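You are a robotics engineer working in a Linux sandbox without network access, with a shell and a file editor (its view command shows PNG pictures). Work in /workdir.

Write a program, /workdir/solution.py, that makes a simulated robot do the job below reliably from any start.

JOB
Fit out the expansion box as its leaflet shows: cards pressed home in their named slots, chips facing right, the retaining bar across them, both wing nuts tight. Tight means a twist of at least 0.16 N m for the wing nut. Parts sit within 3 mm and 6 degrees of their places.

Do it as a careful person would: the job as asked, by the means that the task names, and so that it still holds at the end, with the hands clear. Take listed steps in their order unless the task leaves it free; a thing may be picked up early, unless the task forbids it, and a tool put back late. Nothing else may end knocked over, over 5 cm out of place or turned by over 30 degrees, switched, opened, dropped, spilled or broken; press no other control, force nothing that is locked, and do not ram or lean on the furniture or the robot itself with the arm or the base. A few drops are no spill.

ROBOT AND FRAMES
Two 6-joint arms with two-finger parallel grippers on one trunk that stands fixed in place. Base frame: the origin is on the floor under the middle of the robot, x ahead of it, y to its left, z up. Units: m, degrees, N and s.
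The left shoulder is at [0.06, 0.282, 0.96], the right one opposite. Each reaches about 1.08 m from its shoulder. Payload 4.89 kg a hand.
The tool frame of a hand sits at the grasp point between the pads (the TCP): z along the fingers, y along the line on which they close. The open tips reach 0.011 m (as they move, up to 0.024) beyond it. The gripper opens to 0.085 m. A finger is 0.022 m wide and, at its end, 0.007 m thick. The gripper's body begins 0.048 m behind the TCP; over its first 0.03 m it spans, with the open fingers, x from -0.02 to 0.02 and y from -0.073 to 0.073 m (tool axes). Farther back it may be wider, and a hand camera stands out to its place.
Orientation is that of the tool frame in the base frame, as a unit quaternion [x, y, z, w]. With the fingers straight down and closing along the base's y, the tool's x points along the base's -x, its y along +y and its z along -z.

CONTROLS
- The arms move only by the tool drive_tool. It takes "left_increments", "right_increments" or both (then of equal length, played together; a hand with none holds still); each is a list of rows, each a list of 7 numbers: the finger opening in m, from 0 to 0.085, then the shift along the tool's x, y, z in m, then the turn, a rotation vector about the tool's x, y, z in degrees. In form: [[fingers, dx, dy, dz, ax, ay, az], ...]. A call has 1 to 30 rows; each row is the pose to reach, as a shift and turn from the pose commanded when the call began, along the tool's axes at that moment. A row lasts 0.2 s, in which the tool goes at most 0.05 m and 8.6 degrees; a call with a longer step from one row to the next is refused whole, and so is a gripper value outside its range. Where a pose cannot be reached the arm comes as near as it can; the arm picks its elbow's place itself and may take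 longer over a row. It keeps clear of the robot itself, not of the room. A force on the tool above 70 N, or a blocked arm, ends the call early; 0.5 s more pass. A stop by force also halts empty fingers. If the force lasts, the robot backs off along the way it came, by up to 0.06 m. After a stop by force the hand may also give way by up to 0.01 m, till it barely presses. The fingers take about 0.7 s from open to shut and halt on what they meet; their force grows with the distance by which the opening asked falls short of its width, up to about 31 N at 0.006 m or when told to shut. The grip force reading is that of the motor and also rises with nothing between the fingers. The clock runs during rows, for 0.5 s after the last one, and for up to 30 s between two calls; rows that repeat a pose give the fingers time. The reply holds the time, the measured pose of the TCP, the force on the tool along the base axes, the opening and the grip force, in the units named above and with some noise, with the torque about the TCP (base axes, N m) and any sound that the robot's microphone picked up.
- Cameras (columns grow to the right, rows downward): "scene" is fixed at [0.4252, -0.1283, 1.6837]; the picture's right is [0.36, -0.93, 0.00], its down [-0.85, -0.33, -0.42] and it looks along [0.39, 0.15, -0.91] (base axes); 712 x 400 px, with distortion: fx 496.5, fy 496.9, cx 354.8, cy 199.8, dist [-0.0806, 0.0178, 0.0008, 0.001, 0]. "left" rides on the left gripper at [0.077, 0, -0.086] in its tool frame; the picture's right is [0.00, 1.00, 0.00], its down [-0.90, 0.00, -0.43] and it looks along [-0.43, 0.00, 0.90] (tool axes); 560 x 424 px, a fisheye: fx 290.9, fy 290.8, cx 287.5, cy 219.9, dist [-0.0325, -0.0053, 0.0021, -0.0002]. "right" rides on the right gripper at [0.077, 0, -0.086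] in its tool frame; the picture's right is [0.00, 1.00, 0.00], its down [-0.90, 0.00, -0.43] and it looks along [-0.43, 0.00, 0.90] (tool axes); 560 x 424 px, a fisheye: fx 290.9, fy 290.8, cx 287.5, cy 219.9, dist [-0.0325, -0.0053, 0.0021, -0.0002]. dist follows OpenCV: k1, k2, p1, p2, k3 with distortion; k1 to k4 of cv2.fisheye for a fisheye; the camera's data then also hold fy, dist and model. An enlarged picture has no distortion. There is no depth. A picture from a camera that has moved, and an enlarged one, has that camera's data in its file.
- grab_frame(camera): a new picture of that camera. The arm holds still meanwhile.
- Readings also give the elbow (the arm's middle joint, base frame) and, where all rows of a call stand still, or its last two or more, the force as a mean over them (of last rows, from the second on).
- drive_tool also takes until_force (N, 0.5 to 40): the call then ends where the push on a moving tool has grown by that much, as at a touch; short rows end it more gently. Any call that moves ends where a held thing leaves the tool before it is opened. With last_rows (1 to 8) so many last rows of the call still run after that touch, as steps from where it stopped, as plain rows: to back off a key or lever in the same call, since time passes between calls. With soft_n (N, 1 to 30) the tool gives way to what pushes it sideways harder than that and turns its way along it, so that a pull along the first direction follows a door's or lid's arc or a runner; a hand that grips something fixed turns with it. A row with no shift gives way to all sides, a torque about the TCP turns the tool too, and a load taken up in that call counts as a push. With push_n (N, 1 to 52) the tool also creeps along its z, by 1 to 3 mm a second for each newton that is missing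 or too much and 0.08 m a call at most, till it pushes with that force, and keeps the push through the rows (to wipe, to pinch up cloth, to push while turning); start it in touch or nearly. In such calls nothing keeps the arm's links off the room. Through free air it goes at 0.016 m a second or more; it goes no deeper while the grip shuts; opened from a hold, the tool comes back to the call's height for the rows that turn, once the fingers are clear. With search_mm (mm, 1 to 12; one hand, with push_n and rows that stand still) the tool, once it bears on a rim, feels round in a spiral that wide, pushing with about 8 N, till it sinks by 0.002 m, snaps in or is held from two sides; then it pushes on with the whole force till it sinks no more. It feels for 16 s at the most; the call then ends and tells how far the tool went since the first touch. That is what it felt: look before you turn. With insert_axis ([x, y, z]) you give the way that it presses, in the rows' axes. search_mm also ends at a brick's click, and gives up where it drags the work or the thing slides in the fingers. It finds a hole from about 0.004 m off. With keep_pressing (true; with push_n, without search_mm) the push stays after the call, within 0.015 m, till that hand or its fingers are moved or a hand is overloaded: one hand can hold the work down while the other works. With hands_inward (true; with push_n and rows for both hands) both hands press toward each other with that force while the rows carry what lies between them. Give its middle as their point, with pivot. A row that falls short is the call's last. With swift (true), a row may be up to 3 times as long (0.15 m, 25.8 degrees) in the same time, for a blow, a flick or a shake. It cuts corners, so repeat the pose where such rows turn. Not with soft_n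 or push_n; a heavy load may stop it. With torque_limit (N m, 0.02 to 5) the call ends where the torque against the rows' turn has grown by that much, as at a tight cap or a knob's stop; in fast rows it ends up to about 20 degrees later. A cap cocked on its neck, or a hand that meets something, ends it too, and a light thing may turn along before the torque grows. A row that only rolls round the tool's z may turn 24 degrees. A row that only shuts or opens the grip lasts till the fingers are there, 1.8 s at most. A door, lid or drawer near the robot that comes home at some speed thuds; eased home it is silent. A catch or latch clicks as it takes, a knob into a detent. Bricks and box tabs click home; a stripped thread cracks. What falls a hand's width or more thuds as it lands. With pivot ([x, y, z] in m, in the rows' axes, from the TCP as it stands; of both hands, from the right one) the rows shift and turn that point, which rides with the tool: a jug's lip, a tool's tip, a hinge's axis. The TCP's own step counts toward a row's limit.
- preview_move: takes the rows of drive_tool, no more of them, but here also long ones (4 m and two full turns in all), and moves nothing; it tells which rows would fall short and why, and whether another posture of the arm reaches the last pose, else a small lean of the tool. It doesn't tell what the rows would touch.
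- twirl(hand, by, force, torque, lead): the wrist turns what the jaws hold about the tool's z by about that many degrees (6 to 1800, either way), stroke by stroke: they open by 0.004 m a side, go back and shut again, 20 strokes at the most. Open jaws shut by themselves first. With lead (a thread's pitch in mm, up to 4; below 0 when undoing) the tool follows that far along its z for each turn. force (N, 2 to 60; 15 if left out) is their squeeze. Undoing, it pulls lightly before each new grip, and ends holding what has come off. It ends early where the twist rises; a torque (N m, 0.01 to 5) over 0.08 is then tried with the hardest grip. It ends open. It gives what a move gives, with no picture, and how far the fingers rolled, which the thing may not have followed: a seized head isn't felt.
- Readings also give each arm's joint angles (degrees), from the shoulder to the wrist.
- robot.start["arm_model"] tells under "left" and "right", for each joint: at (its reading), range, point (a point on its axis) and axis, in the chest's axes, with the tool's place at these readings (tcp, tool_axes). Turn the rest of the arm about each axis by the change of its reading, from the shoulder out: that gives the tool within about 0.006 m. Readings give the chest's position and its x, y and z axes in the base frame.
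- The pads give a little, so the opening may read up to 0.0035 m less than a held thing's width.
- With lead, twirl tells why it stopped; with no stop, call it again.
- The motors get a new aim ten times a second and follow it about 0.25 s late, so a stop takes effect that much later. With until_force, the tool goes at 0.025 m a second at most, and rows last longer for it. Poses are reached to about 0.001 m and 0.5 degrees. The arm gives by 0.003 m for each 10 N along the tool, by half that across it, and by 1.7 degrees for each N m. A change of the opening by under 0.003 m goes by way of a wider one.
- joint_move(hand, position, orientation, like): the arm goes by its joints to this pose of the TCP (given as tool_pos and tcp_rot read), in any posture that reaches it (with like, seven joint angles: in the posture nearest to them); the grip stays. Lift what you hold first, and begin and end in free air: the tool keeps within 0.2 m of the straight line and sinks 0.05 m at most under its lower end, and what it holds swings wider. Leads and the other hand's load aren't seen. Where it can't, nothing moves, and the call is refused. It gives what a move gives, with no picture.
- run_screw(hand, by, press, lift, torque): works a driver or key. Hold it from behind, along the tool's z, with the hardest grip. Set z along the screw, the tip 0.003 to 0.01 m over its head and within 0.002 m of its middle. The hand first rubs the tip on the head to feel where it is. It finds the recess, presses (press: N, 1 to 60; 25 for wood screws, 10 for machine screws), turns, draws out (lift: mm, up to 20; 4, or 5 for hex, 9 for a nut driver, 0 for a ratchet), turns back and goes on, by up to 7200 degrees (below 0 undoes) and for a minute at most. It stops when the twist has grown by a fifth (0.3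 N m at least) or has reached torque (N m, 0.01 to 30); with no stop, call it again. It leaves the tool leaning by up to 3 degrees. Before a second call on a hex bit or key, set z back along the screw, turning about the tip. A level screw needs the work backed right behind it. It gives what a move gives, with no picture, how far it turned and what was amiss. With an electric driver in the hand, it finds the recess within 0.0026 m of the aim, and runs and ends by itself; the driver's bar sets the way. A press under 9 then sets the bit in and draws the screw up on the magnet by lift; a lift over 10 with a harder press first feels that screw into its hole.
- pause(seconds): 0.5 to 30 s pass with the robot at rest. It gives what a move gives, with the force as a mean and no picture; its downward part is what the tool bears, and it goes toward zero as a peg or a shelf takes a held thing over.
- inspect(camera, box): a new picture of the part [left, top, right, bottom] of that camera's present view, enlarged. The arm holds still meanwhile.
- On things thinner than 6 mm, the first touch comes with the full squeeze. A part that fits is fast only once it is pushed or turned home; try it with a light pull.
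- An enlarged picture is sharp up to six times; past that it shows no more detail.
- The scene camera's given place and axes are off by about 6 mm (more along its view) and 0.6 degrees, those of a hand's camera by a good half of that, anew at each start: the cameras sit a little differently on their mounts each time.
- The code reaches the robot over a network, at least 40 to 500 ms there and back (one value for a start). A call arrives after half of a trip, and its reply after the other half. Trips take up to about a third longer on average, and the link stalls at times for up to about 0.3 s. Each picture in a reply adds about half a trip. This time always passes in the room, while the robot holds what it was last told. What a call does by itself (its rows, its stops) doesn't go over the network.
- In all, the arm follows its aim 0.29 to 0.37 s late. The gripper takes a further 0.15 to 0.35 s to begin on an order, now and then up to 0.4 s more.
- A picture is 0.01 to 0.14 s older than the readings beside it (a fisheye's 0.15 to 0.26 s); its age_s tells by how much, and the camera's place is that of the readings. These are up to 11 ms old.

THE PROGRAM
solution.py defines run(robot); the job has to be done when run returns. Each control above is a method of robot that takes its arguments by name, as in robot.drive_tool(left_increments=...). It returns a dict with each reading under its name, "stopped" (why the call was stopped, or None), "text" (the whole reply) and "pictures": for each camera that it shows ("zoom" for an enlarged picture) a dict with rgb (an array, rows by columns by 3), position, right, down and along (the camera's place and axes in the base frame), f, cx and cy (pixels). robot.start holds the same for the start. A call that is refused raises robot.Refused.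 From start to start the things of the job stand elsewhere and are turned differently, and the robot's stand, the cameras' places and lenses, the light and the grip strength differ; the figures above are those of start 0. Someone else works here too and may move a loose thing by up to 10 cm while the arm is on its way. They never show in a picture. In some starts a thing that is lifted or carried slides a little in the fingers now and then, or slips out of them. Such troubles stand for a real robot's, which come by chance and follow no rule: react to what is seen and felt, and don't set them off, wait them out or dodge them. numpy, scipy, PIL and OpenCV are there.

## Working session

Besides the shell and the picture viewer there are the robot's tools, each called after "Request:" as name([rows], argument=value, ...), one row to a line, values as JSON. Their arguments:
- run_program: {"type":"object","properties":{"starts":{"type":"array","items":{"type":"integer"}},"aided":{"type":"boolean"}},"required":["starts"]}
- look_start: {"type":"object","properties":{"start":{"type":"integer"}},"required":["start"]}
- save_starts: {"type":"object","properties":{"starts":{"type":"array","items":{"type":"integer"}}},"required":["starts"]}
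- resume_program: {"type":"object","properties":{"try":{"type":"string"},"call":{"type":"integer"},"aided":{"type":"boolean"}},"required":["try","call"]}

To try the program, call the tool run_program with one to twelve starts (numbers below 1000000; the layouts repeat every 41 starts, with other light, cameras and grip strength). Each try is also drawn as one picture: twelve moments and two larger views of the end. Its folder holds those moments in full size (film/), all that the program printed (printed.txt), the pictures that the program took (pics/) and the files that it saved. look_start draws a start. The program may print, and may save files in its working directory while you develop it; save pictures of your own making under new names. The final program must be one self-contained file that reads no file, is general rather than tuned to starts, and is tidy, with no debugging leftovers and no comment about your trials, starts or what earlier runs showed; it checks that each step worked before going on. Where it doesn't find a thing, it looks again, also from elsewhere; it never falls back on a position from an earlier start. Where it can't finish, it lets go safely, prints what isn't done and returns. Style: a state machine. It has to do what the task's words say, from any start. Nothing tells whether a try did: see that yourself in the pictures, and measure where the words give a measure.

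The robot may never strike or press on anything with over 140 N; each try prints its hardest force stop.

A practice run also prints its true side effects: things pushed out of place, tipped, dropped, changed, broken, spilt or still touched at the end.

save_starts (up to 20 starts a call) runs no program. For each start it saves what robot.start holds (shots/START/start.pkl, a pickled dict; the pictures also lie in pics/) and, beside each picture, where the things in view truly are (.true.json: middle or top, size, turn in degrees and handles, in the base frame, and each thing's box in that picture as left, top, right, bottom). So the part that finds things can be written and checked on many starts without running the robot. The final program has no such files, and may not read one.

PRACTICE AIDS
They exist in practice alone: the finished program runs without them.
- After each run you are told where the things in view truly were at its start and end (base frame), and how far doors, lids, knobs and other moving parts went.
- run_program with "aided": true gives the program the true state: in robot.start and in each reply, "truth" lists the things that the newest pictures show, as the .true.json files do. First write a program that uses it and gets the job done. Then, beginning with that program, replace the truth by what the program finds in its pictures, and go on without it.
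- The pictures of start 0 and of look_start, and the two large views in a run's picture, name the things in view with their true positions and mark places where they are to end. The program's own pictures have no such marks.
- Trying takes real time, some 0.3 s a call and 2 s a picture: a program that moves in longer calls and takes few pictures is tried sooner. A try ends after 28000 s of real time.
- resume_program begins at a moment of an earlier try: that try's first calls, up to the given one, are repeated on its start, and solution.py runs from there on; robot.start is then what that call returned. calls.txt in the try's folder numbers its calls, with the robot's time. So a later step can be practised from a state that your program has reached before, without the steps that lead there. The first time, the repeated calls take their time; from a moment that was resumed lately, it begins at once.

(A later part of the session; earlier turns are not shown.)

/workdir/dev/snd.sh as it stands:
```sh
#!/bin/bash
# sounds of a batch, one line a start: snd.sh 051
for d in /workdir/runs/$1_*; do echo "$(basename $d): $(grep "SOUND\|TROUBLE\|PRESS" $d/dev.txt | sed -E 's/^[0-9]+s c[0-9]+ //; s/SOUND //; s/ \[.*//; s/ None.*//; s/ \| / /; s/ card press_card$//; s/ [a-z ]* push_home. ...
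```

```bash
cd /workdir/dev; cat src/i_plans.py; ./snd.sh 055
```

```text
# ------------------------------------------------------------------------------ choosing grasps

APPROACH = 0.05         # the last stretch to a part, which the fingers go along their own axis
STRADDLE = 0.015        # opening with which the pads clear a nut's hub and push its wings
AROUND = 0.044          # opening with which they pass round the wings
STROKE = 104.0          # how far the wrist turns to each side of its middle


@dataclass
class Shove:
    """A way to move a part with the tip of the shut fingers."""
    promise: float          # the more room it leaves around the part, the higher
    tip: np.ndarray         # where the tip meets the part
    shift: np.ndarray       # by which it takes the part along
    after: np.ndarray       # the pose in which that should leave the part
    pressed: bool           # the tip presses on top and drags, rather than pushing from behind


def backed(tool, way):
    return tool @ pose((0, 0, -way))


def hand_gap(giver, taker):
    """How far apart two hands keep on one part while the one grasp comes and the other goes."""
    if not 45 < tilt(inv(giver.tool) @ taker.tool) < 155:
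        return -1.0
    hand = np.vstack([hand_points(giver.width), hand_points(giver.opening)])
    other, gap = [*hand_solids(taker.width), *hand_solids(taker.opening)], 0.018
    for going, coming in ((0, 0), (0, 0.025), (0.025, 0)):
        if gap > 0:
            gap = distance(put(inv(backed(taker.tool, coming)) @ backed(giver.tool, going), hand), other, gap)
    return gap


def clearance(tool, links, opening, points):
    """The least distance from the hand, the wrist and the forearm to any of the points, up to 0.01."""
    local = put(inv(tool), points)
    near = (np.abs(local[:, 1]) < 0.085) & (np.abs(local[:, 0] - 0.024) < 0.086) & (local[:, 2] < 0.035)
    links = links[links[:, 2] < points[:, 2].max(initial=0) + LINK_RADIUS + 0.01]
    return min([distance(local[near], hand_solids(opening), 0.01)]
               + [norm(points - link, axis=1).min() - LINK_RADIUS for link in links])


class Planner(Lookout):
    """Weighs the ways to take a part up, to pass it from hand to hand and to set it in."""

    def ease(self, arm, tools, opening, low):
        """Up to 1.4: how well an arm stands at all these poses, clear of low points; -inf if it cannot."""
        postures = [arm.posture(tool) for tool in tools]
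        slack, roll = min(p.slack for p in postures), max(abs(p.roll) for p in postures)
        if slack < LEAST_SLACK or roll > ROLL_RANGE or any(p.folded or p.cramped for p in postures):
            return -np.inf
        room = gap = np.inf
        for tool, p in zip(tools, postures):
            lowest = min(put(tool, hand_points(opening))[:, 2].min() + 0.002, p.links[:, 2].min() - LINK_RADIUS - 0.02)
            room = min(room, self.room(arm, tool, opening))
            gap = min(gap, lowest - self.table, clearance(tool, p.links, opening, low))
            if room < 0.003 or gap < 0.0005:
                return -np.inf
        return (min(slack / 0.04, 1) * 0.6 + min(room / 0.05, 1) * 0.4 + min(gap / 0.004, 1) * 0.4
                - max(0.012 - room, 0) * 80 - roll / 1000)

    def best_seat(self, arm, part, grasp, low):
        """The ease and the pose of the best way to set in a part that is held so."""
        shape, held, best = part.shape, inv(grasp.tool), (-np.inf, None)
        for yaw in shape.turns if grasp.firm else ():
            seat = self.box @ part.seat @ spin(yaw)
            tools = [seat @ level(UP * shape.release, turn) @ grasp.tool for turn in shape.sweep]
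            if best[0] < 1.3 and np.ptp([arm.posture(tool).roll for tool in tools]) < 180:
                above = self.raised(arm, tools[0], grasp.width, put(held, shape.points))
                best = max(best, (self.ease(arm, [*tools, above], grasp.width + 0.006, low), seat), key=RANK)
        return best

    def choose_grasp(self, part, place, dearest=np.inf):
        """Score, arm and grasp that serve best at both ends, or else for taking the part up from a place."""
        shape, low, best = part.shape, self.obstacles(but=part), (-np.inf, None, None)
        around = np.vstack([low, put(place, shell(shape.solids))])

        def options():
            yield from shape.grasps
            if best[0] < -1.6:
                yield from nut_pinches(place) if shape is NUT else shape.makeshifts

        for grasp in options():
            tool = place @ grasp.tool
            lean = 180 - tilt(tool)
            if lean > 65 or grasp.cost > dearest or 1.4 - grasp.cost - lean / 40 - 3 * (not grasp.firm) <= best[0]:
                continue
            start = backed(tool, APPROACH)
            for arm in self.arms:
                cost = part.cost(grasp) + lean / 40 + 0.15 * (arm is not self.arm)
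                ease = self.ease(arm, [tool, backed(tool, 0.02), shifted(tool, UP * shape.lift)], grasp.opening, low)
                if ease - cost > best[0]:
                    ease = min(ease, self.ease(arm, [start, shifted(start, UP * 0.03)], grasp.opening, around))
                if ease - cost > best[0]:
                    score = max(min(ease, self.best_seat(arm, part, grasp, low)[0]), ease - 3) - cost
                    best = max(best, (score, arm, grasp), key=RANK)
        return best

    def inland(self, points):
        """How far points lie within the ring of the things on the table, and so surely on it."""
        known = np.vstack([self.obstacles(but=self.part), self.backdrop[0][0][:3, 3],
                           *(part.origin[:3, 3] for part in self.parts if part.origin is not None)])
        hull = cv2.convexHull(np.float32(known[:, :2]))
        return np.array([cv2.pointPolygonTest(hull, tuple(point[:2]), True) for point in points])

    def free_spots(self, low):
        """Points of the table that lie among the things on it, but not close to any."""
        grid = put(self.box, [(x, y, 0) for x, y in itertools.product(np.arange(-0.4, 0.41, 0.03), repeat=2)])
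        return [point for point in grid[self.inland(grid) > 0]
                if norm(low[:, :2] - point[:2], axis=1).min() > 0.04 and gap_to(self.backdrop, [point], 1) > 0.05]

    def contacts(self, part, yaw):
        """Where a finger tip may take a part along this way, and whether it has to press on top to do so."""
        middle, body = put(part.pose, part.shape.middle), put(part.pose, part.shape.skin)
        along, across, _ = put(inv(level(middle, yaw)), body).T
        for aside in (0, 0.4, -0.4, 0.8, -0.8) if part.shape is not NUT else (0,):
            lane = body[np.argsort(along)][np.abs(across[np.argsort(along)] - aside * across.max()) < 0.006]
            for top in {lane[0, 2], lane[:, 2].max()}:
                height = max(top - 0.0045, self.table + 0.0008)
                yield np.r_[lane[np.argmax(lane[:, 2] > height + 0.001), :2], height], False
        if part.shape is not NUT and body[:, 2].max() < self.table + 0.018:
            for ahead in (0, 0.5 * along[np.abs(across) < 0.004].max()):
                tip = middle + ahead * direction(yaw)
                yield np.r_[tip[:2], body[norm((body - tip)[:, :2], axis=1) < 0.014, 2].max() + 0.002], True

    def shoves(self, part):
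        """Ways to move a part into free space."""
        shape, things = part.shape, [*self.standing(part), (self.box, TUB_SOLIDS), *self.backdrop]
        least = min(gap_to(things, put(part.pose, shape.skin) + UP * 0.002, 0) - 0.0008, -0.001)
        for yaw in range(0, 360, 30):
            for tip, pressed in self.contacts(part, yaw):
                lever = (put(part.pose, shape.middle) - tip) * (1, 1, 0)
                for way in (0.012, 0.025, 0.04, 0.06) + (0.08, 0.1, 0.125, 0.15) * pressed:
                    shift = way * direction(yaw)
                    turn = np.degrees(np.cross(shift, lever) / (0.3 * shape.radius ** 2 + lever @ lever))
                    after = shifted(turned(part.pose, tip, turn * (shape is not NUT)), shift)
                    if gap_to(things, put(after, shape.skin) + UP * 0.002, 0) < least:
                        break
                    room = gap_to(things, put(after, shape.middle)[None] + UP * 0.03, 0.1)
                    yield Shove(room + min(way, 0.06) / 4, tip, shift, after, pressed)

    def shoving_hand(self, shove, low, around):
        """An arm that can make a shove, with the tool's first and last pose; None if there is none."""
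        along = shove.shift / norm(shove.shift) * (not shove.pressed)
        for lean, arm, roll in itertools.product((0, 20, 40), self.arms, (0, 90, -90, 180)):
            tool = tool_pose(shove.tip, heading(shove.tip - arm.shoulder), lean, tip_depth(0)) @ spin(roll)
            tool = shifted(tool, UP * (shove.tip[2] - put(tool, hand_points(0))[:, 2].min()))
            start, end = shifted(tool, -0.017 * along), shifted(tool, shove.shift - 0.009 * along)
            way = [between(tool, end, share) for share in np.linspace(0, 1, 3 + int(norm(shove.shift) / 0.03))]
            if self.ease(arm, [shifted(start, UP * rise) for rise in (0, 0.02, 0.05)], 0, around) > 0 \
                    and self.ease(arm, [*way, shifted(end, UP * 0.03)], 0, low) > 0:
                return arm, start, end

    def choose_shove(self, part):
        """A shove after which a part is likely to be grasped, with the hand to make it; None if there is none."""
        low, options = self.obstacles(but=part), []
        around = np.vstack([low, put(part.pose, part.shape.skin)])
        shoves = sorted(self.shoves(part), key=attrgetter("promise"), reverse=True)
        inland = self.inland([put(place, part.shape.middle) for place in (part.pose, *(s.after for s in shoves))])
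        dearest = 4.5 if part.shape is NUT else 1.2
        for shove in itertools.compress(shoves, inland[1:] > min(inland[0], 0) - 0.02):
            if len(options) < 40 and all(norm(shove.after - other[1].after) > 0.015 for other in options):
                hand = self.shoving_hand(shove, low, around)
                if hand:
                    tried = sum(max(shove.shift @ other / norm(shove.shift), 0) ** 2 for other in part.shoved)
                    score = max(self.choose_grasp(part, shove.after, dearest)[0], 20 * shove.promise - 12)
                    options.append((score - 3 * tried, shove, *hand))
        return max(options, key=RANK)[1:] if options else None

    def choose_spot(self, arm):
        """A pose in which to put a nut down for a better grasp, as nearly upright as the hand allows."""
        low, best = self.obstacles(), (-np.inf, None)
        outline = np.vstack([NUT_MODEL.edges[:, 0], put(inv(arm.held), hand_points(arm.grasp.opening))])
        spots = sorted(self.free_spots(low), key=lambda point: norm(point - self.box[:3, 3]))
        for lean, roll, yaw in itertools.product(range(0, 65, 4), (0, 180), range(0, 360, 30)):
            stance = tool_pose((0, 0, 0), yaw, lean) @ spin(roll) @ arm.held
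            heights, slant = put(stance, outline)[:, 2], tilt(stance)
            fall = heights[:len(NUT_MODEL.edges)].min() - heights.min()
            for point in spots if fall < 0.006 else ():
                cost = slant / 45 + 2 * (slant > 35) + lean / 60 + 150 * fall + 2 * norm(point - self.box[:3, 3])
                if 1.4 - cost > best[0]:
                    place = shifted(stance, point - UP * heights.min())
                    tool = place @ inv(arm.held)
                    ease = self.ease(arm, [tool, shifted(tool, UP * 0.04)], arm.grasp.opening, low)
                    best = max(best, (ease - cost, place), key=RANK)
        if best[1] is None:
            raise Trouble(f"there is no spot to put the {arm.load.name} down")
        return best[1]

    def choose_meeting(self, giver):
        """Where to hold a part out, and the grasp with which the other hand is to take it: one with which
        that hand can set it in, or else one that leaves room for such a grasp by the giver. If the hands
        have met already, the part stays where it is if it can."""
        part, low, giving = giver.load, self.obstacles(), giver.hold()

        @cache
        def final(arm, grasp):
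            return self.best_seat(arm, part, grasp, low)[0] > -np.inf

        def suitable(grasps):
            yield from (grasp for grasp in grasps if final(giver.partner, grasp))
            yield from (grasp for grasp in grasps if any(
                final(giver, last) and hand_gap(grasp, last) > 0.004 for last in part.shape.grasps))

        gaps = {grasp: hand_gap(giving, grasp) for grasp in part.shape.grasps + part.shape.makeshifts[:500]}
        options = sorted((grasp for grasp in gaps if gaps[grasp] > 0.004), key=lambda grasp: (
            part.cost(grasp) - gaps[grasp] / 0.012 + abs(tilt(inv(giving.tool) @ grasp.tool) - 90) / 90))
        here = giver.tool @ giver.held
        if norm((giver.partner.tool - here)[:3, 3]) < 0.2:
            for grasp in suitable([g for g in options if self.meeting_ease(giver, here, g, low) > -np.inf]):
                return here, grasp
        for grasp in suitable(options):
            place = self.meeting_place(giver, grasp, low)
            if place is not None:
                return place, grasp
        raise Trouble(f"the hands cannot pass the {part.name}")

    def meeting_ease(self, giver, place, taking, low):
        """How well both arms stand with the part between them at this place."""
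        hands = (giver, place @ inv(giver.held)), (giver.partner, place @ taking.tool)
        links = [arm.posture(tool).links for arm, tool in hands]
        if norm(links[0][:, None] - links[1], axis=2).min() < 2 * LINK_RADIUS + 0.04:
            return -np.inf
        return min(self.ease(arm, [tool, backed(tool, 2 * APPROACH)], WIDE_OPEN, low) for arm, tool in hands)

    def meeting_place(self, giver, taking, low):
        """The best pose for a part between both hands: low, over the box, each hand from its own side."""
        taker, shape, giving = giver.partner, giver.load.shape, giver.hold()
        up, left = -giving.tool[:3, 2] - taking.tool[:3, 2], giver.side * (taking.tool - giving.tool)[:3, 2]
        frame = pose(shape.middle)
        frame[:3, :3] = np.transpose([axis / norm(axis) for axis in (np.cross(left, up), left, up)])
        best = (-np.inf, None)
        for share, lean, turn, roll in itertools.product((0, 0.3, 0.6, 1), (0, 25, 50), (0, 25, -25), (0, 25, -25)):
            cost = share + (lean + abs(turn) + abs(roll)) / 150
            if 1.4 - cost <= best[0]:
                continue
            point = self.box[:3, 3] + share * ((0.55, 0, self.table) - self.box[:3, 3])
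            place = level(point, heading(point) + turn) @ pose(turn=(roll, -lean, 0)) @ inv(frame)
            for arm, grasp in ((giver, giving), (taker, taking)):
                place = self.raised(arm, place @ grasp.tool, grasp.opening, put(inv(grasp.tool), shape.points))
                place = place @ inv(grasp.tool)
            place = shifted(place, UP * 0.02)
            best = max(best, (self.meeting_ease(giver, place, taking, low) - cost, place), key=RANK)
        return best[1]

    def choose_press(self, card):
        """An arm and a pose in which its shut fingers stand on a card in the box, beside the bar if need be."""
        low, best = self.obstacles(but=card), (-np.inf, None, None)
        for aside, lean, arm in itertools.product((0, -0.021, 0.021), range(0, 31, 6), self.arms):
            point = put(self.box @ card.seat, (0, aside, 0))
            yaw, cost = heading(point - arm.shoulder), 10 * abs(aside) + lean / 30 + 0.3 * (arm is not self.arm)
            for roll in range(0, 360, 90) if 1.4 - cost > best[0] else ():
                tool = tool_pose(point, yaw, lean) @ spin(roll + yaw - heading(self.box[:3, 0]))
                hand = put(tool, hand_points(0))
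                tool = shifted(tool, point - hand[hand[:, 2] < hand[:, 2].min() + 0.0005].mean(0))
                ease = self.ease(arm, [tool, shifted(tool, UP * 0.03)], 0, low)
                best = max(best, (ease - cost, arm, tool), key=RANK)
        if best[1] is None:
            raise Trouble(f"no hand can press on the {card.name}")
        return best[1:]

    def spinners(self, arm, point):
        """(ease, arm, pose) of ways to set the tool on a stud, leaning only if reach asks for it."""
        options = []
        for lean in (0, 3, 6, 9):
            tool = tool_pose(point + UP * 0.015 * np.radians(lean), heading(point - arm.shoulder), lean,
                             tip_depth(STRADDLE))
            for turn in (0, 45, -45):
                middle = tool @ spin(turn - arm.posture(tool).roll)
                tools = [shifted(middle, UP * 0.02) @ spin(roll)
                         for roll in np.linspace(-STROKE, STROKE, 7)]
                ease = self.ease(arm, tools, AROUND, NO_POINTS)
                if ease > -np.inf:
                    options.append((ease - lean / 30 + 0.15 * (arm is self.arm), arm, middle))
        return options
055_start228: snap memory card press_card/let_go;snap video;snap sound;snap disk;snap printer;TROUBLE pick the left nut was not gripped;
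055_start229: snap memory;snap video;snap sound;snap disk;snap printer;
055_start230: TROUBLE carry the memory card slipped out of the right hand;TROUBLE find_part the memory card is not to be found;TROUBLE find_part the memory card is not to be found;TROUBLE find_part the memory card is not to be found;TROUBLE find_part the memory card is not to be found;
055_start231: snap memory;snap video;snap sound;snap disk;snap printer;TROUBLE pick the left nut is not where it was;thud left nut carry/carry/follow_bar/follow_bar/travel;TROUBLE carry the left nut slipped out of the left hand;
055_start232: TROUBLE carry the right arm: a move fell short;snap memory;pop memory card press_card/let_go;PRESS memory 12/11;PRESS memory 12/11;PRESS memory 12/11;PRESS memory 12/11;snap video;PRESS video 18/10;pop!;PRESS video 18/10;snap!;PRESS video 18/10;pop!;PRESS memory 12/11;PRESS video 12/11;snap!;PRESS memory 12/11;snap sound;PRESS sound 18/10;PRESS sound 18/10;PRESS sound 18/10;PRESS video 18/10;PRESS memory 12/11;snap!;snap disk;snap printer;
055_start233: snap memory;snap video;snap sound;snap disk;snap printer;
055_start234: PRESS memory 6/11;snap!;snap video;snap sound;snap disk;snap printer;pop printer card press_card/let_go;PRESS printer 0/0;snap!;TROUBLE pick the bar slipped out of the left hand;thud right nut carry/carry/follow_bar/follow_bar/travel;TROUBLE carry the right nut slipped out of the left hand;
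055_start235: snap memory;snap video;snap sound;snap disk;snap printer;
055_start236: snap memory;pop memory card press_card/let_go;PRESS memory 0/-0;PRESS memory 0/-0;PRESS memory 0/-0;PRESS memory 0/-0;snap!;pop video card pick/travel;snap video;PRESS video 0/-0;PRESS video 0/-0;PRESS video 0/-0;PRESS memory 0/-0;snap!;snap sound;snap disk;snap printer;
055_start237: snap memory;snap video;snap sound;snap disk;snap printer;
055_start238: snap memory;snap video;snap sound;snap disk;snap printer;
055_start239: snap memory;snap video;snap sound;snap disk;snap printer;
```

```bash
cd /workdir/dev; for b in 048 049 050 051 052 053 054; do echo "== $b"; ./snd.sh $b | cut -c1-420 | head -6; done; cat x_pop.py x_step.py x_push.py x_ways.py | cut -c1-220
```

```text
== 048
048_start205: TROUBLE carry DROPPED at;TROUBLE pick the video card was not gripped;TROUBLE carry DROPPED at;TROUBLE carry DROPPED at;TROUBLE shove the printer card had to be pushed free;
048_start206: TROUBLE carry DROPPED at;TROUBLE hand_over the memory card slipped out of the right hand;TROUBLE carry DROPPED at;TROUBLE carry DROPPED at;TROUBLE carry DROPPED at;TROUBLE carry DROPPED at;
048_start207: TROUBLE carry DROPPED at;TROUBLE carry DROPPED at;TROUBLE carry DROPPED at;TROUBLE shove the printer card lies where no hand can get at it;TROUBLE shove the printer card lies where no hand can get at it;
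048_start208: TROUBLE carry DROPPED at;TROUBLE pick the printer card is not where it was;TROUBLE carry DROPPED at;TROUBLE pick the printer card is not where it was;TROUBLE find_part the printer card is not to be found;
048_start209: TROUBLE carry DROPPED at;TROUBLE carry DROPPED at;TROUBLE carry DROPPED at;TROUBLE pick the sound card slipped out of the right hand;TROUBLE carry DROPPED at;TROUBLE pick the printer card is not where it was;TROUBLE pick the printer card is not where it was;TROUBLE pick the printer card is not where it was;TROUBLE pick the printer card is not where it was;TROUBLE find_part the printer card is not to be 
048_start210: TROUBLE carry DROPPED at;TROUBLE carry DROPPED at;TROUBLE pick the sound card was not gripped;TROUBLE carry DROPPED at;TROUBLE carry DROPPED at;
== 049
049_start217: TROUBLE press_card DROPPED over slot from 0.0;PRESS memory card left -0.2;TROUBLE press_card DROPPED over slot from 0.06;PRESS video card left 2.4;TROUBLE press_card DROPPED over slot from -0.02;PRESS sound card left 1.9;TROUBLE press_card DROPPED over slot from 0.08;PRESS disk card left 44.3;TROUBLE press_card DROPPED over slot from 0.08;PRESS printer card left 1.3;
049_start218: TROUBLE press_card DROPPED over slot from 0.06;PRESS memory card left 3.3;TROUBLE press_card DROPPED over slot from -0.02;PRESS video card left 1.3;TROUBLE press_card DROPPED over slot from 0.06;PRESS sound card left 2.8;TROUBLE press_card DROPPED over slot from 0.06;PRESS disk card left 2.4;TROUBLE press_card DROPPED over slot from 0.08;PRESS printer card left 3.0;
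049_start219: TROUBLE press_card DROPPED over slot from -0.02;PRESS memory card left 1.4;TROUBLE press_card DROPPED over slot from 0.08;PRESS video card left 43.4;TROUBLE press_card DROPPED over slot from 0.03;PRESS sound card left 43.8;TROUBLE press_card DROPPED over slot from 0.03;PRESS disk card left 2.0;TROUBLE press_card DROPPED over slot from -0.02;PRESS printer card left 2.6;
049_start220: TROUBLE press_card DROPPED over slot from 0.06;PRESS memory card left 44.8;TROUBLE press_card DROPPED over slot from -0.02;PRESS video card left 0.6;TROUBLE press_card DROPPED over slot from 0.06;PRESS sound card left 43.4;TROUBLE press_card DROPPED over slot from 0.03;PRESS disk card left 2.8;TROUBLE press_card DROPPED over slot from 0.03;PRESS printer card left 1.6;
== 050
050_start219: TROUBLE press_card DROPPED; snap press_card/shift/move/drive; snap press_card/shift/move/drive; pop pull/shift/move/drive;TROUBLE press_card DROPPED; snap press_card/shift/move/drive; snap press_card/shift/move/drive;TROUBLE press_card DROPPED; snap press_card/shift/move/drive;
050_start221: TROUBLE press_card DROPPED; snap press_card/shift/move/drive; pop pull/shift/move/drive; snap press_card/shift/move/drive;TROUBLE press_card DROPPED; snap press_card/shift/move/drive; pop pull/shift/move/drive; snap press_card/shift/move/drive;TROUBLE press_card DROPPED; snap press_card/shift/move/drive; snap lower_bar/feel/move/drive;
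== 051
051_start222: snap memory card press_card/take;snap video card press_card/take;snap sound card press_card/take;snap disk card press_card/take;snap printer card press_card/take;pop printer card press_card/let_go/take;TROUBLE pick the right nut was not gripped;
051_start223: snap memory card press_card/take;snap video card press_card/take;snap sound card press_card/take;snap disk card press_card/take;snap printer card press_card/take;TROUBLE pick the right nut was not gripped;
051_start224: snap memory card press_card/take;snap video card press_card/take;snap sound card press_card/take;snap disk card press_card/take;snap printer card press_card/take;pop printer card press_card/let_go/take;
051_start225: snap memory card press_card/take;snap video card press_card/take;snap sound card press_card/take;snap disk card press_card/take;snap printer card press_card/take;
051_start226: snap memory card press_card/take;snap video card press_card/take;snap sound card press_card/take;snap disk card press_card/take;snap printer card press_card/take;
051_start227: snap memory card press_card/take;pop memory card press_card/let_go/take;snap video card press_card/take;snap sound card press_card/take;snap disk card press_card/take;snap printer card press_card/take;pop bar lower_bar/take;
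== 052
052_start217: snap memory;PRESS memory 12/11;snap video;PRESS video 6/11;snap sound;PRESS sound 0/0;snap disk;PRESS disk 0/-0;pop!;PRESS disk 0/-0;snap!;snap printer;PRESS printer 0/-0;PRESS 0/0;PRESS memory 18/31;PRESS video 12/32;PRESS sound 6/32;PRESS disk 6/32;PRESS printer 6/32;PRESS 0/0;PRESS memory 18/31;PRESS video 12/32;PRESS sound 6/32;PRESS disk 6/32;PRESS printer 6/32;PRESS 0/0;PRESS 0/0;PRESS printer 6/3
052_start222: snap memory;PRESS memory 0/0;pop!;PRESS memory 0/0;PRESS memory 0/0;snap video;PRESS video 0/0;PRESS video 0/0;PRESS memory 0/-0;snap!;snap sound;PRESS sound 0/-0;snap disk;PRESS disk 0/0;snap printer;PRESS printer 0/-0;pop!;PRESS printer 0/-0;PRESS disk 0/-0;PRESS sound 0/-0;PRESS video 0/0;pop!;PRESS memory 0/-0;pop!;PRESS printer 0/-0;snap!;PRESS disk 0/-0;pop!;PRESS sound 0/-0;PRESS video 0/0;PRESS 
052_start224: snap memory;PRESS memory 0/0;snap video;PRESS video 0/0;snap sound;PRESS sound 0/-0;snap disk;PRESS disk 0/0;snap printer;PRESS printer 0/-0;PRESS 0/0;PRESS memory 6/32;pop!;PRESS video 6/32;PRESS sound 6/32;PRESS disk 6/32;PRESS printer 6/32;PRESS 0/0;PRESS memory 6/32;snap!;PRESS video 6/32;PRESS sound 6/32;PRESS disk 6/32;PRESS printer 6/32;PRESS 0/0;PRESS 0/0;PRESS printer 6/32;PRESS disk 6/32;pop!;
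052_start227: snap memory;PRESS memory 0/0;snap video;PRESS video 0/0;snap sound;PRESS sound 0/0;snap disk;PRESS disk 0/0;pop!;PRESS disk 0/0;snap!;PRESS printer 0/0;snap!;pop!;PRESS printer 0/0;PRESS disk 0/0;PRESS sound 0/0;PRESS video 0/0;PRESS memory 0/0;PRESS printer 0/0;snap!;pop!;PRESS disk 0/0;PRESS sound 0/0;PRESS video 0/0;PRESS memory 0/0;PRESS 0/-0;PRESS memory 6/32;PRESS video 6/32;pop!;PRESS sound 6/32;
== 053
053_start222: snap memory card ;pop memory card ;snap memory card ;PRESS video 0/-0;snap video card ;pop video card ;snap video card ;pop video card ;snap sound card ;pop sound card ;snap sound card ;PRESS disk 0/0;snap disk card ;pop disk card ;snap disk card ;pop disk card ;snap disk card ;snap printer card ;pop printer card ;snap printer card ;
053_start227: TROUBLE carry the memory card slipped out of the left hand;PRESS 0/0;PRESS memory 0/-0;snap!;PRESS 0/0;PRESS memory 0/-0;PRESS video 0/0;snap video card ;snap sound card ;pop sound card ;snap sound card ;PRESS disk 0/0;snap disk card ;pop disk card ;snap printer card ;pop printer card ;snap printer card ;
== 054
054_start222: TROUBLE pick the memory card slipped out of the right hand;snap memory;PRESS memory 0/-0;pop memory card ;snap memory card ;snap video;PRESS video 0/0;pop video card ;snap video card ;snap sound;PRESS sound 0/0;snap disk;pop disk card press_card/let_go;PRESS disk 0/0;snap disk card ;PRESS printer 0/-0;snap printer card ;
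054_start227: snap memory;PRESS memory 0/0;snap video;PRESS video 0/0;pop video card ;snap video card ;snap sound;pop sound card press_card/let_go;PRESS sound 0/0;snap disk;PRESS disk 0/0;pop disk card ;snap disk card ;snap printer;PRESS printer 0/0;
NOTURN=True; CAP=1500
SKIP=['left wing nut','right wing nut']
_tk=Spy.take
def _take(s,rep):
    _tk(s,rep)
    for l in rep['text'].splitlines():
        if l.startswith('heard'): say('SOUND',l[6:],'/'.join(chain()[:-2][-4:]),rep['left_contact_force'],rep['right_contact_force'],rep['left_moment'],rep['right_moment'])
Spy.take=_take
def pull(arm,tag):
    arm.wait(); f0=arm.force; up=0.002+0.0003*max(f0[2],0)
    arm.shift(UP*up,step=.002,rest=3); say(tag,'from',f0,'pull',arm.force,arm.moment*100); arm.shift(-UP*0.002,rest=1)
def _press(self):
    arm,p=self.arm,self.part
    if not getattr(p,'dropped',0) and self.parts.index(p)%2==0:
        p.dropped=1; h=-0.02
        arm.shift(UP*h,step=.01); arm.come_to_rest(); arm.heard=''; arm.grip(arm.width+.008); arm.wait(); p.go_missing(arm.tool@arm.held); arm.load=None
        raise Trouble(f'DROPPED')
    if self.height_left()<.015: pull(arm,'BEFORE')
    old=self.let_go
    def lg(a):
        pull(a,'AFTER'); return old(a)
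    self.let_go=lg
    try: return Job.press_card(self)
    finally: del self.let_go
_press.__name__='press_card'; DJob.press_card=_press
CAP=1500; SKIP=['left wing nut','right wing nut','retaining bar']
HEARD=[]
_tk=Spy.take
def _take(s,rep):
    _tk(s,rep); HEARD.extend(l[7:] for l in rep['text'].splitlines() if l.startswith('heard'))
Spy.take=_take
def tz(name): return next((t['centre'][2]*1000 for t in TR['now'] if t['name']==name),0)
def ramp(arm,dz,stop,n,tag):
    out=[]; z0=arm.tool[2,3]
    for k in range(n):
        HEARD.clear(); arm.shift(UP*dz,rest=2); out.append(f'{arm.force[2]:.0f}'+''.join(f'<{h} {arm.force[0]:.0f},{arm.force[1]:.0f}>' for h in HEARD))
        if stop(): break
    say('RAMP',tag,' '.join(out),f'| {(arm.tool[2,3]-z0)*1000:.1f}')
def _press(self):
    arm,p=self.arm,self.part; k=self.parts.index(p)
    arm.feel(UP*(0.003-self.height_left()),force=10)
    if k%2==0:
        ramp(arm,-.0008,lambda:arm.force[2]>35,22,f'{k} grip down')
        ramp(arm,.0012,lambda:self.height_left()>.005,20,f'{k} grip up')
        b=self.fast; ramp(arm,-.0008,lambda:arm.force[2]>10 or self.fast>b,20,f'{k} grip down')
        HEARD.clear(); p.pose=self.let_go(arm); say('RAMP let go',HEARD)
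    else:
        p.pose=self.let_go(arm); arm,tool=self.choose_press(p)
        self.travel(self.calibrate(arm),shifted(tool,UP*.003),0); arm.settle(shifted(tool,UP*.003),UP*.024)
        for _ in range(2):
            ramp(arm,-.0008,lambda:arm.force[2]>35,22,f'{k} tip down')
            ramp(arm,.0012,lambda:arm.force[2]<1,20,f'{k} tip up')
        arm.shift(UP*.03)
    return self.next_part
_press.__name__='press_card'; DJob.press_card=_press
CAP=1500; SKIP=['left wing nut','right wing nut']
def _ph(self):
    self.press_on(self.part,12)
    if self.part.shape is BAR:
        for p in self.parts[:6]: self.press_on(p,12)
        for p in self.parts[:6]: self.press_on(p,20)
    return Job.push_home(self)
_ph.__name__='push_home'; DJob.push_home=_ph
def _lg(self,arm,*a):
    if self.part is self.parts[1]:
        t=arm.aim; arm.move(*[shifted(t,UP*z) for z in (.005,-.007,.005,-.007,0)],step=.002)
    return Job.let_go(self,arm,*a)
DJob.let_go=_lg
CAP=2500; SKIP=['left wing nut','right wing nut','retaining bar']
def _ph(self):
    p=self.part; k=self.parts.index(p)
    base=getattr(self,'base',0); arm,tool=self.choose_press(p); at=lambda z: shifted(tool,UP*z)
    self.travel(self.calibrate(arm),at(.012),0); arm.settle(at(.012),UP*.024); res={}
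    def pos(d,lift,**o): arm.drive([at(z) for z in np.linspace(.008,-d,5)]+[at(-d)]*2+[at(z) for z in lift],**o)
    def F(f,step): arm.drive([at(z) for z in np.arange(.008,-.012,-step)]+[at(.015)],until_force=f,last_rows=1)
    ways=dict(A=lambda:pos(.004,[.03]),B=lambda:pos(.0025,[.03]),G=lambda:pos(.004,[0,.004,.012]),F6=lambda:F(6,.002),F12=lambda:F(12,.003))
    for n in range(5*(k!=2)):
        for name,way in ways.items():
            way(); res[name]=res.get(name,'')+str(self.fast-base); arm.move(at(.012),rest=1)
    say('WAYS',k,res); self.base=self.fast
    return self.next_part
_ph.__name__='push_home'; DJob.push_home=_ph
```

```bash
cd /workdir/runs; grep -h "RAMP\|WAYS" 053_*/dev.txt 054_*/dev.txt | cut -c1-230; grep -n "SOUND\|PRESS" 055_start236/dev.txt 055_start232/dev.txt | cut -c1-200 | head -60
```

```text
266s c145 RAMP 0 grip down -0 -0 -1 2 3<snap -1,-1> 3 5 8 8 13 13 15 18 21 23 25 25 26 26 25 25 26 | -8.5
293s c161 RAMP 0 grip up 23 20 16 12 8 7 2 -1 -3 -1<pop 2,-2> -1 -1 -1 -2 -1 -1 | 9.5
313s c173 RAMP 0 grip down -1 -0 -0 -0 -0 -0 -0 -0 -0 0 3 2<snap -0,1> | -9.5
317s c175 RAMP let go []
436s c244 RAMP 1 tip down 0 1 3 3<snap -0,1> 6 10 11 14 13 16 18 21 26 28 28 30 31 31 35 | -2.1
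455s c255 RAMP 1 tip up 33 31 26 24 21 19 16 13 8 5 1<pop 0,-0> | -0.3
485s c273 RAMP 1 tip down 3 5<snap -0,1> 8 11 13 15 16 18 18 20 23 25 26 28 30 33 33 37 | 0.2
507s c286 RAMP 1 tip up 34 33 29 26 25 21 18 15 13 7 5 3 0<pop 0,-0> | 0.0
594s c336 RAMP 2 grip down -0 -0 1 2 3<snap 1,-1> 3 6 8 11 13 14 17 19 22 22 24 26 26 26 26 26 26 | -7.1
622s c353 RAMP 2 grip up 25 22 19 16 11 8 6 3 0 -4 -8 -0<pop -0,-1> -1 -1 -0 -1 -0 | 10.1
646s c367 RAMP 2 grip down -0 0 -0 -1 0 0 0 -0 1 1 1 2 2 4<snap -2,1> | -10.2
650s c369 RAMP let go []
767s c440 RAMP 3 tip down -0 1 3 4<snap -0,0> 5 5 7 10 13 15 15 18 20 23 25 25 28 30 33 35 | -2.6
787s c452 RAMP 3 tip up 33 28 28 25 20 18 15 12 8 5 3<pop 1,-1> 1<snap 0,-0> | 0.3
817s c470 RAMP 3 tip down -0 2<pop 0,0> 5<snap -1,1> 6 8 10 12 17 17 18 20 23 23 26 29 30 33 36 | -0.3
837s c482 RAMP 3 tip up 32 28 26 24 21 18 15 12 10 5 3 0 | 1.2
947s c545 RAMP 4 grip down -0 -0 2 2 4 4 5 8 11<snap -2,8> 11 13 16 17 21 23 22 25 28 30 30 33 35 | -4.2
974s c561 RAMP 4 grip up 33 27 25 23 23 20 15 11 8 6 1 1 0<pop -2,2> -2 -2 -1 | 6.0
991s c571 RAMP 4 grip down -0 -0 -0 -0 -0 2 3 4 5 8<snap -2,5> | -4.9
996s c573 RAMP let go []
375s c223 RAMP 1 tip down -0 0 2 3<snap -0,-0> 3 6 9 11 12 14 16 19 22 22 25 27 29 32 32 34 37 | -2.2
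393s c235 RAMP 1 tip up 34 32 29 27 22 19 16 14 9 6 3 0 | 0.4
421s c253 RAMP 1 tip down 3 3 5 8 10 10 13 16 18 18 21 23 26 29 31 31 33 36 | -0.2
440s c265 RAMP 1 tip up 34 31 28 24 21 18 16 13 11 5 3 0 | 0.2
510s c308 RAMP 2 grip down -0 -1 -1 2 2 3<snap -1,-1> 6 8 9 11 14 16 19 22 22 24 27 28 32 32 35 | -3.4
535s c324 RAMP 2 grip up 32 30 27 24 22 17 14 11 7 3 1 -1 -7 -10 -0<pop -1,-1> -1 | 5.7
549s c333 RAMP 2 grip down -1 -1 -0 -1 -1 -0 0 2 3<snap -2,-1> | -5.8
553s c335 RAMP let go []
648s c398 RAMP 3 tip down 0 -0 2 3 3<snap -1,0> 6 8 8 11 13 16 16 18 21 23 26 28 31 31 34 36 | -3.3
667s c410 RAMP 3 tip up 34 31 27 24 21 19 16 11 8 6 3 0 | 0.2
695s c428 RAMP 3 tip down 1 2 5 8 10 10 12 15 18 20 20 23 25 27 28 30 33 35 | -0.1
714s c440 RAMP 3 tip up 33 30 26 23 20 18 15 10 8 5 3<pop 1,1> 1 | 0.1
816s c503 RAMP 4 grip down -1 -1 1 3 3<snap -1,1> 4 6 8 11 11 14 18 19 21 23 26 28 31 31 34 36 | -3.0
843s c520 RAMP 4 grip up 34 29 26 23 21 16 13 11 8 3 0 -1<pop -0,0> -0 -0 -1 -1 -1 | 6.0
865s c534 RAMP 4 grip down -1 -0 -0 -0 -0 -1 2 2 3 4 6 8 8 11<snap -3,-0> | -6.1
869s c536 RAMP let go []
404s c208 WAYS 0 {'A': '11111', 'B': '01111', 'G': '11111', 'F6': '11111', 'F12': '11111'}
612s c311 WAYS 1 {'A': '11111', 'B': '11111', 'G': '01111', 'F6': '11111', 'F12': '11111'}
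707s c369 WAYS 2 {}
910s c473 WAYS 3 {'A': '11111', 'B': '11111', 'G': '11111', 'F6': '11111', 'F12': '11111'}
1117s c576 WAYS 4 {'A': '11111', 'B': '11111', 'G': '11111', 'F6': '11111', 'F12': '11111'}
328s c181 WAYS 0 {'A': '11111', 'B': '11111', 'G': '11111', 'F6': '11111', 'F12': '11111'}
531s c290 WAYS 1 {'A': '01111', 'B': '11111', 'G': '11111', 'F6': '11111', 'F12': '11111'}
613s c344 WAYS 2 {}
793s c440 WAYS 3 {'A': '01111', 'B': '11111', 'G': '11111', 'F6': '11111', 'F12': '11111'}
977s c534 WAYS 4 {'A': '11111', 'B': '11111', 'G': '11111', 'F6': '11111', 'F12': '11111'}
055_start236/dev.txt:3:294s c148 SOUND snap | memory card press_card [-0.6, 0.3, 2.0] [-0.33, 0.15, 0.01]
055_start236/dev.txt:4:296s c149 SOUND pop | memory card press_card/let_go [-0.4, 4.4, 3.2] [-0.22, -0.01, 0.02]
055_start236/dev.txt:6:308s c157 PRESS memory 0/-0
055_start236/dev.txt:8:321s c162 PRESS memory 0/-0
055_start236/dev.txt:10:340s c173 PRESS memory 0/-0
055_start236/dev.txt:12:352s c179 PRESS memory 0/-0
055_start236/dev.txt:13:370s c190 SOUND snap | memory card push_home/press_on [-0.3, -0.5, 0.2] [-0.01, 0.02, 0.0]
055_start236/dev.txt:15:372s c191 SOUND pop | video card pick/travel [0.1, 0.5, 0.3] [0.03, 0.03, 0.02]
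055_start236/dev.txt:16:437s c228 SOUND snap | video card press_card [1.8, -0.6, 1.1] [0.01, -0.01, -0.02]
055_start236/dev.txt:18:453s c238 PRESS video 0/-0
055_start236/dev.txt:20:481s c249 PRESS video 0/-0
055_start236/dev.txt:22:492s c255 PRESS video 0/-0
055_start236/dev.txt:24:504s c261 PRESS memory 0/-0
055_start236/dev.txt:25:518s c269 SOUND snap | video card push_home/press_on [-0.2, 0.5, 0.5] [0.01, -0.05, 0.02]
055_start236/dev.txt:34:672s c331 SOUND snap | sound card press_card [0.0, 0.4, 0.6] [0.09, 0.02, 0.02]
055_start236/dev.txt:42:849s c419 SOUND snap | disk card press_card [-1.1, -0.8, 0.5] [0.04, -0.12, 0.06]
055_start236/dev.txt:45:926s c462 SOUND snap | printer card press_card [0.9, -0.9, -0.1] [-0.02, 0.01, -0.04]
055_start232/dev.txt:19:387s c221 SOUND snap | memory card press_card [0.9, -0.3, -0.8] [0.01, -0.05, 0.02]
055_start232/dev.txt:20:389s c222 SOUND pop | memory card press_card/let_go [0.1, 1.1, 0.6] [0.01, -0.03, -0.01]
055_start232/dev.txt:22:399s c230 PRESS memory 12/11
055_start232/dev.txt:24:423s c241 PRESS memory 12/11
055_start232/dev.txt:26:438s c252 PRESS memory 12/11
055_start232/dev.txt:28:447s c258 PRESS memory 12/11
055_start232/dev.txt:30:528s c308 SOUND snap | video card press_card [-0.8, -0.2, 0.6] [0.0, 0.0, 0.02]
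055_start232/dev.txt:32:543s c318 PRESS video 18/10
055_start232/dev.txt:33:557s c325 SOUND pop | video card push_home/press_on [0.6, 0.4, 0.5] [-0.03, -0.01, 0.01]
055_start232/dev.txt:35:557s c325 PRESS video 18/10
055_start232/dev.txt:36:573s c337 SOUND snap | video card push_home/press_on [0.4, 0.0, 0.4] [0.0, 0.02, -0.01]
055_start232/dev.txt:38:573s c337 PRESS video 18/10
055_start232/dev.txt:39:589s c348 SOUND pop | video card push_home/press_on [-0.4, -0.1, 2.3] [-0.03, -0.01, 0.01]
055_start232/dev.txt:41:589s c348 PRESS memory 12/11
055_start232/dev.txt:43:612s c360 PRESS video 12/11
055_start232/dev.txt:44:621s c366 SOUND snap | video card push_home/press_on [0.0, -0.4, 2.9] [0.03, 0.01, 0.01]
055_start232/dev.txt:46:621s c366 PRESS memory 12/11
055_start232/dev.txt:48:703s c420 SOUND snap | sound card press_card [1.3, -0.8, 1.0] [-0.04, -0.02, -0.01]
055_start232/dev.txt:50:715s c430 PRESS sound 18/10
055_start232/dev.txt:52:731s c439 PRESS sound 18/10
055_start232/dev.txt:54:746s c450 PRESS sound 18/10
055_start232/dev.txt:56:756s c456 PRESS video 18/10
055_start232/dev.txt:58:765s c462 PRESS memory 12/11
055_start232/dev.txt:59:783s c469 SOUND snap | sound card push_home/press_on [-0.3, -0.2, -0.2] [0.01, 0.01, 0.03]
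055_start232/dev.txt:61:836s c502 SOUND snap | disk card press_card [0.4, 0.6, 0.6] [-0.11, -0.03, -0.05]
055_start232/dev.txt:63:909s c550 SOUND snap | printer card press_card [-0.9, 1.6, -2.0] [-0.01, -0.05, 0.01]
```

```bash
cd /workdir/runs; sed -n 146,193p 055_start236/calls.txt | awk '{printf "%s %s %s (%.1f) | ", $1,$2,substr($4,1,5),$2-p; p=$2} END{print ""}'; echo; sed -n 228,270p 055_start232/calls.txt | awk '{printf "%s %s %s (%.1f) | ", $1,$2,substr($4,1,5),$2-p; p=$2} END{print ""}'; cat ../dev/src/g_moves.py; cat ../dev/src/b_robot.py
```

```text
146 289.8 drive (289.8) | 147 292.7 drive (2.9) | 148 294.5 drive (1.8) | 149 296.3 drive (1.8) | 150 298.5 drive (2.2) | 151 301.3 drive (2.8) | 152 302.8 pause (1.5) | 153 303.3 inspe (0.5) | 154 304.5 inspe (1.2) | 155 306.8 drive (2.3) | 156 308.2 pause (1.4) | 157 308.7 inspe (0.5) | 158 312.6 drive (3.9) | 159 314.1 pause (1.5) | 160 315.7 drive (1.6) | 161 317.2 pause (1.5) | 162 320.8 drive (3.6) | 163 322.2 drive (1.4) | 164 324.5 drive (2.3) | 165 325.9 pause (1.4) | 166 327.5 drive (1.6) | 167 329.0 pause (1.5) | 168 330.5 drive (1.5) | 169 332.0 pause (1.5) | 170 333.6 drive (1.6) | 171 335.0 pause (1.4) | 172 336.6 drive (1.6) | 173 340.1 drive (3.5) | 174 341.6 drive (1.5) | 175 343.8 drive (2.2) | 176 345.3 pause (1.5) | 177 346.8 drive (1.5) | 178 348.3 pause (1.5) | 179 351.9 drive (3.6) | 180 353.3 drive (1.4) | 181 355.5 drive (2.2) | 182 357.0 pause (1.5) | 183 358.5 drive (1.5) | 184 360.0 pause (1.5) | 185 361.6 drive (1.6) | 186 363.2 pause (1.6) | 187 364.7 drive (1.5) | 188 366.2 pause (1.5) | 189 367.8 drive (1.6) | 190 370.4 drive (2.6) | 191 372.1 drive (1.7) | 192 375.3 drive (3.2) | 193 376.8 pause (1.5) | 

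228 398.2 drive (398.2) | 229 399.4 pause (1.2) | 230 399.6 inspe (0.2) | 231 404.9 drive (5.3) | 232 409.8 drive (4.9) | 233 411.0 pause (1.2) | 234 412.5 drive (1.5) | 235 413.7 pause (1.2) | 236 415.0 drive (1.3) | 237 416.2 pause (1.2) | 238 417.5 drive (1.3) | 239 418.7 pause (1.2) | 240 419.9 drive (1.2) | 241 423.2 drive (3.3) | 242 424.4 drive (1.2) | 243 425.9 drive (1.5) | 244 427.1 pause (1.2) | 245 428.4 drive (1.3) | 246 429.6 pause (1.2) | 247 430.8 drive (1.2) | 248 432.1 pause (1.3) | 249 433.3 drive (1.2) | 250 434.6 pause (1.3) | 251 435.9 drive (1.3) | 252 438.3 drive (2.4) | 253 439.5 drive (1.2) | 254 441.1 drive (1.6) | 255 442.4 pause (1.3) | 256 443.6 drive (1.2) | 257 444.8 pause (1.2) | 258 447.2 drive (2.4) | 259 448.4 drive (1.2) | 260 450.0 drive (1.6) | 261 451.3 pause (1.3) | 262 452.5 drive (1.2) | 263 453.8 pause (1.3) | 264 455.0 drive (1.2) | 265 456.2 pause (1.2) | 266 457.5 drive (1.3) | 267 458.7 pause (1.2) | 268 460.0 drive (1.3) | 269 463.2 drive (3.2) | 270 465.2 drive (2.0) | 


# -------------------------------------------------------------------------------- getting about

LEAST_SLACK = 0.008


class Workplace:
    """What stands where, and how the arms get about in it."""

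    def __init__(self, robot):
        self.arms = [Arm(robot, name) for name in SIDES]
        self.arms[0].partner, self.arms[1].partner = self.arms[::-1]
        self.arm = self.arms[0]         # the one at work; the other is parked
        self.parts = parts_in_order()
        self.part = self.parts[0]       # the one whose turn it is
        self.box = None
        self.wall = None                # origin on the table's back edge, x to the right along it
        self.backdrop = []              # pose and solids of the leaflet and the wall
        self.stands = []                # pose and solids of the card holder and the bar's rest

    @property
    def table(self):
        return TABLE_HEIGHT if self.box is None else self.box[2, 3]

    @property
    def fast(self):
        """How many cards are fast, by what was heard."""
        return sum(arm.snaps for arm in self.arms)

    def standing(self, but=None):
        """Pose and solids of the box, the stands and the parts that lie somewhere."""
        things = [] if self.box is None else [(self.box, BOX_SOLIDS), *self.stands]
        for part in self.parts:
            place = self.box @ part.seat if part.seated else part.pose
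            if place is not None and part is not but and all(arm.load is not part for arm in self.arms):
                things.append((place, part.shape.solids))
        return things

    def obstacles(self, but=None):
        return np.vstack([put(place, shell(solids)) for place, solids in [*self.standing(but), (self.box, TUB_SOLIDS)]])

    def room(self, arm, tool, opening, cargo=NO_POINTS):
        """How far hand, cargo (points in the tool's frame), wrist and forearm are from the leaflet and the wall."""
        return min(gap_to(self.backdrop, put(tool, np.vstack([hand_points(opening), cargo])), 0.05),
                   gap_to(self.backdrop, arm.posture(tool).links, 0.05 + LINK_RADIUS) - LINK_RADIUS)

    def raised(self, arm, tool, opening, cargo=NO_POINTS):
        """The pose, lifted until wrist, hand and cargo pass over everything low."""
        top = max([place[2, 3] + (solids * place[2, :3]).max(1).sum(1).max() for place, solids in self.standing()],
                  default=self.table + 0.3)
        top += 0.012 + 0.01 * bool(len(cargo)) + 0.03 * any(part.lost is not None for part in self.parts)
        lowest = min(put(tool, np.vstack([hand_points(opening), cargo]))[:, 2].min(),
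                     arm.posture(tool).links[:, 2].min() - LINK_RADIUS)
        return shifted(tool, UP * max(0, top - lowest))

    def within_reach(self, arm, tool, slack=0.03, room=0.035, cargo=NO_POINTS):
        """The pose, moved from or toward the shoulder until the arm can take it, clear of the backdrop."""
        step = 0.008 * direction(heading(tool[:3, 3] - arm.shoulder))
        for _ in range(70):
            if not arm.posture(tool).folded:
                break
            tool = shifted(tool, step)
        for _ in range(70):
            if arm.posture(tool).slack >= slack and self.room(arm, tool, arm.opening, cargo) >= room \
                    or arm.posture(shifted(tool, -step)).folded:
                break
            tool = shifted(tool, -step)
        return tool

    def travel(self, arm, goal, opening=None):
        """Up, across and down to a pose; the wrist turns the way that keeps it within its range."""
        cargo = arm.cargo()
        wide = max(arm.width, opening or 0)
        start, end = self.raised(arm, arm.aim, wide, cargo), self.raised(arm, goal, wide, cargo)
        before, after = arm.posture(start), arm.posture(end)
        yaw = (after.swing - after.roll) - (before.swing - before.roll)
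        unwound = end @ spin(yaw)
        way = []
        for share in np.linspace(0, 1, int(max(norm(end[:3, 3] - start[:3, 3]) / 0.035, abs(yaw) / 7.5)) + 2):
            tool = self.raised(arm, between(start, unwound, share) @ spin(-share * yaw), wide, cargo)
            way.append(self.within_reach(arm, tool, cargo=cargo))
        start, end = (self.within_reach(arm, tool, LEAST_SLACK / 2, 0) for tool in (start, end))
        if opening is not None:
            if norm(start - arm.aim) > 0.005:
                arm.move(start, rest=0)
            arm.opening = opening
        arm.move(start, *way, end, goal)

    def park(self, arm):
        """Out of the other arm's way, with the camera on the box."""
        middle = np.array([1.0, 0, 0]) if self.box is None else self.box[:3, 3]
        points = [arm.shoulder + 0.44 * direction(swing * arm.side) + 0.16 * UP for swing in range(0, 121, 15)]
        point = next(point for point in points if norm((point - middle)[:2]) > 0.42
                     and arm.side * (heading(point) - heading(middle)) > 25)
        place = tool_pose(point, heading(middle - point), 25)
        if norm(place - arm.aim) > 0.03:
            self.travel(arm, place, None if arm.load else WIDE_OPEN)

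    def use(self, arm):
        if arm is not self.arm:
            self.park(self.arm)
            self.arm = arm
        return arm

    def nearest_arm(self, point):
        return min(self.arms, key=lambda arm: norm(point - arm.shoulder) - 0.12 * (arm is self.arm))

    def look_at(self, arm, point, away, turn=0.0, lean=0, aside=0.0):
        """Aims a hand's camera at a point from so far away, as nearly as reach and room allow."""
        yaw = heading(point - arm.shoulder) + turn
        for lean in range(lean, lean - 45, -4):
            back = np.radians(lean + 18)
            eye = point + away * (np.cos(back) * UP - np.sin(back) * direction(yaw)) + aside * direction(yaw + 90)
            tool = tool_pose(eye, yaw, lean) @ pose(-CAMERA_MOUNT[:3, 3])
            if not arm.posture(tool).folded and (eye - arm.shoulder) @ direction(yaw) > 0.25:
                break
        self.travel(arm, self.within_reach(arm, self.raised(arm, tool, WIDE_OPEN, arm.cargo())),
                    None if arm.load else WIDE_OPEN)


# ------------------------------------------------------------------------------------ the robot

SIDES = {"left": 1, "right": -1}
SHOULDER = np.array([0.06, -0.42, 0.96])     # on the right arm's first axis; the left mirrors it
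UPPER_ARM, FOREARM = 0.425, 0.392
WRIST_ASIDE, WRIST_AHEAD, WRIST_TO_TCP = 0.134, 0.1, 0.242
LINK_RADIUS = 0.055
ROLL_RANGE = 172.0
CAMERA_MOUNT = pose((0.077, 0, -0.087), (0, -25.5, 0)) @ pose(turn=(0, 0, 90))
WIDE_OPEN = 0.085


@dataclass
class Posture:
    slack: float            # reach left over; below 0 the pose is out of reach
    folded: bool            # the elbow is bent too far, or leans back toward the trunk
    cramped: bool           # the wrist is nearly straight, or wrist or hand is close to the other arm's shoulder
    swing: float            # heading of the arm's plane
    roll: float             # the last joint, counted about the tool's z
    links: np.ndarray       # points along the wrist and the forearm


def posture(side, tool):
    """How an arm stands for a pose of its tool, elbow up."""
    mirror = np.array([1.0, -side, 1.0])
    x, z = tool[:3, 0] * mirror, tool[:3, 2] * mirror
    wrist = tool[:3, 3] * mirror - WRIST_TO_TCP * z - SHOULDER
    radius = max(norm(wrist[:2]), WRIST_ASIDE)
    swing = heading(wrist) - np.degrees(np.arcsin(WRIST_ASIDE / radius))
    ahead, aside = direction(swing), direction(swing + 90)
    link = np.cross(z, aside)
    straightness = norm(link)
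    link /= straightness
    bend = wrist - WRIST_AHEAD * link
    end = bend - WRIST_ASIDE * aside
    span = norm(end)
    lift = np.arctan2(end[2], end @ ahead) + np.arccos(np.clip(
        (span ** 2 + UPPER_ARM ** 2 - FOREARM ** 2) / (2 * span * UPPER_ARM), -1, 1))
    elbow = UPPER_ARM * (np.cos(lift) * ahead + np.sin(lift) * UP)
    links = np.vstack([np.linspace(wrist + 0.06 * z, wrist, 2), np.linspace(wrist, bend, 3)[1:],
                       np.linspace(bend, end, 3)[1:], np.linspace(end, elbow, 7)[1:]])
    roll = np.degrees(np.arctan2(np.cross(x, link) @ z, -x @ link))
    others = np.vstack([links, wrist + WRIST_TO_TCP * z])[:, :2] + (0, 2 * SHOULDER[1])
    cramped = straightness < 0.4 or norm(others, axis=1).min() < 0.31
    return Posture(UPPER_ARM + FOREARM - span, span < 0.25 or lift > np.radians(122), cramped,
                   -side * swing, -side * roll, (links + SHOULDER) * mirror)


def tip_depth(opening):
    """How far the finger tips reach beyond the TCP."""
    return np.interp(opening, (0.025, 0.04, 0.055, 0.07, 0.085), (0.024, 0.0232, 0.021, 0.017, 0.011))


def hand_solids(opening):
    return hand_shape(round(opening, 3))[0]


def hand_points(opening):
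    return hand_shape(round(opening, 3))[1]


@cache
def hand_shape(opening):
    """The solids of a hand and points all over them, in the tool's frame."""
    half, tip, knuckles = opening / 2, tip_depth(opening), min(0.065 + 0.11 * opening, 0.073)
    solids = [block(0.039, 0.039, (-0.16, -0.075)), block(0.02, 0.045, (-0.08, -0.048)),
              block(0.0145, knuckles, (-0.09, -0.048)),
              block((0.03, 0.1), 0.024, (-0.118, -0.082)), block((-0.052, 0), 0.03, (-0.125, -0.083))]
    links = ((0.011, 0.007, 0), (0.0115, 0.0135, 0.005), (0.0195, 0.017, 0.04), (0.0145, 0.035, 0.044),
             (0.0145, 0.046, 0.06))       # half the width, the thickness, and how far behind the tip it begins
    solids += [block(width, (sign * half, sign * min(half + thickness, 0.075)), (-0.05, tip - back))
               for sign in (1, -1) for width, thickness, back in links]
    return np.array(solids), np.unique(shell(solids, 0.012), axis=0)
```

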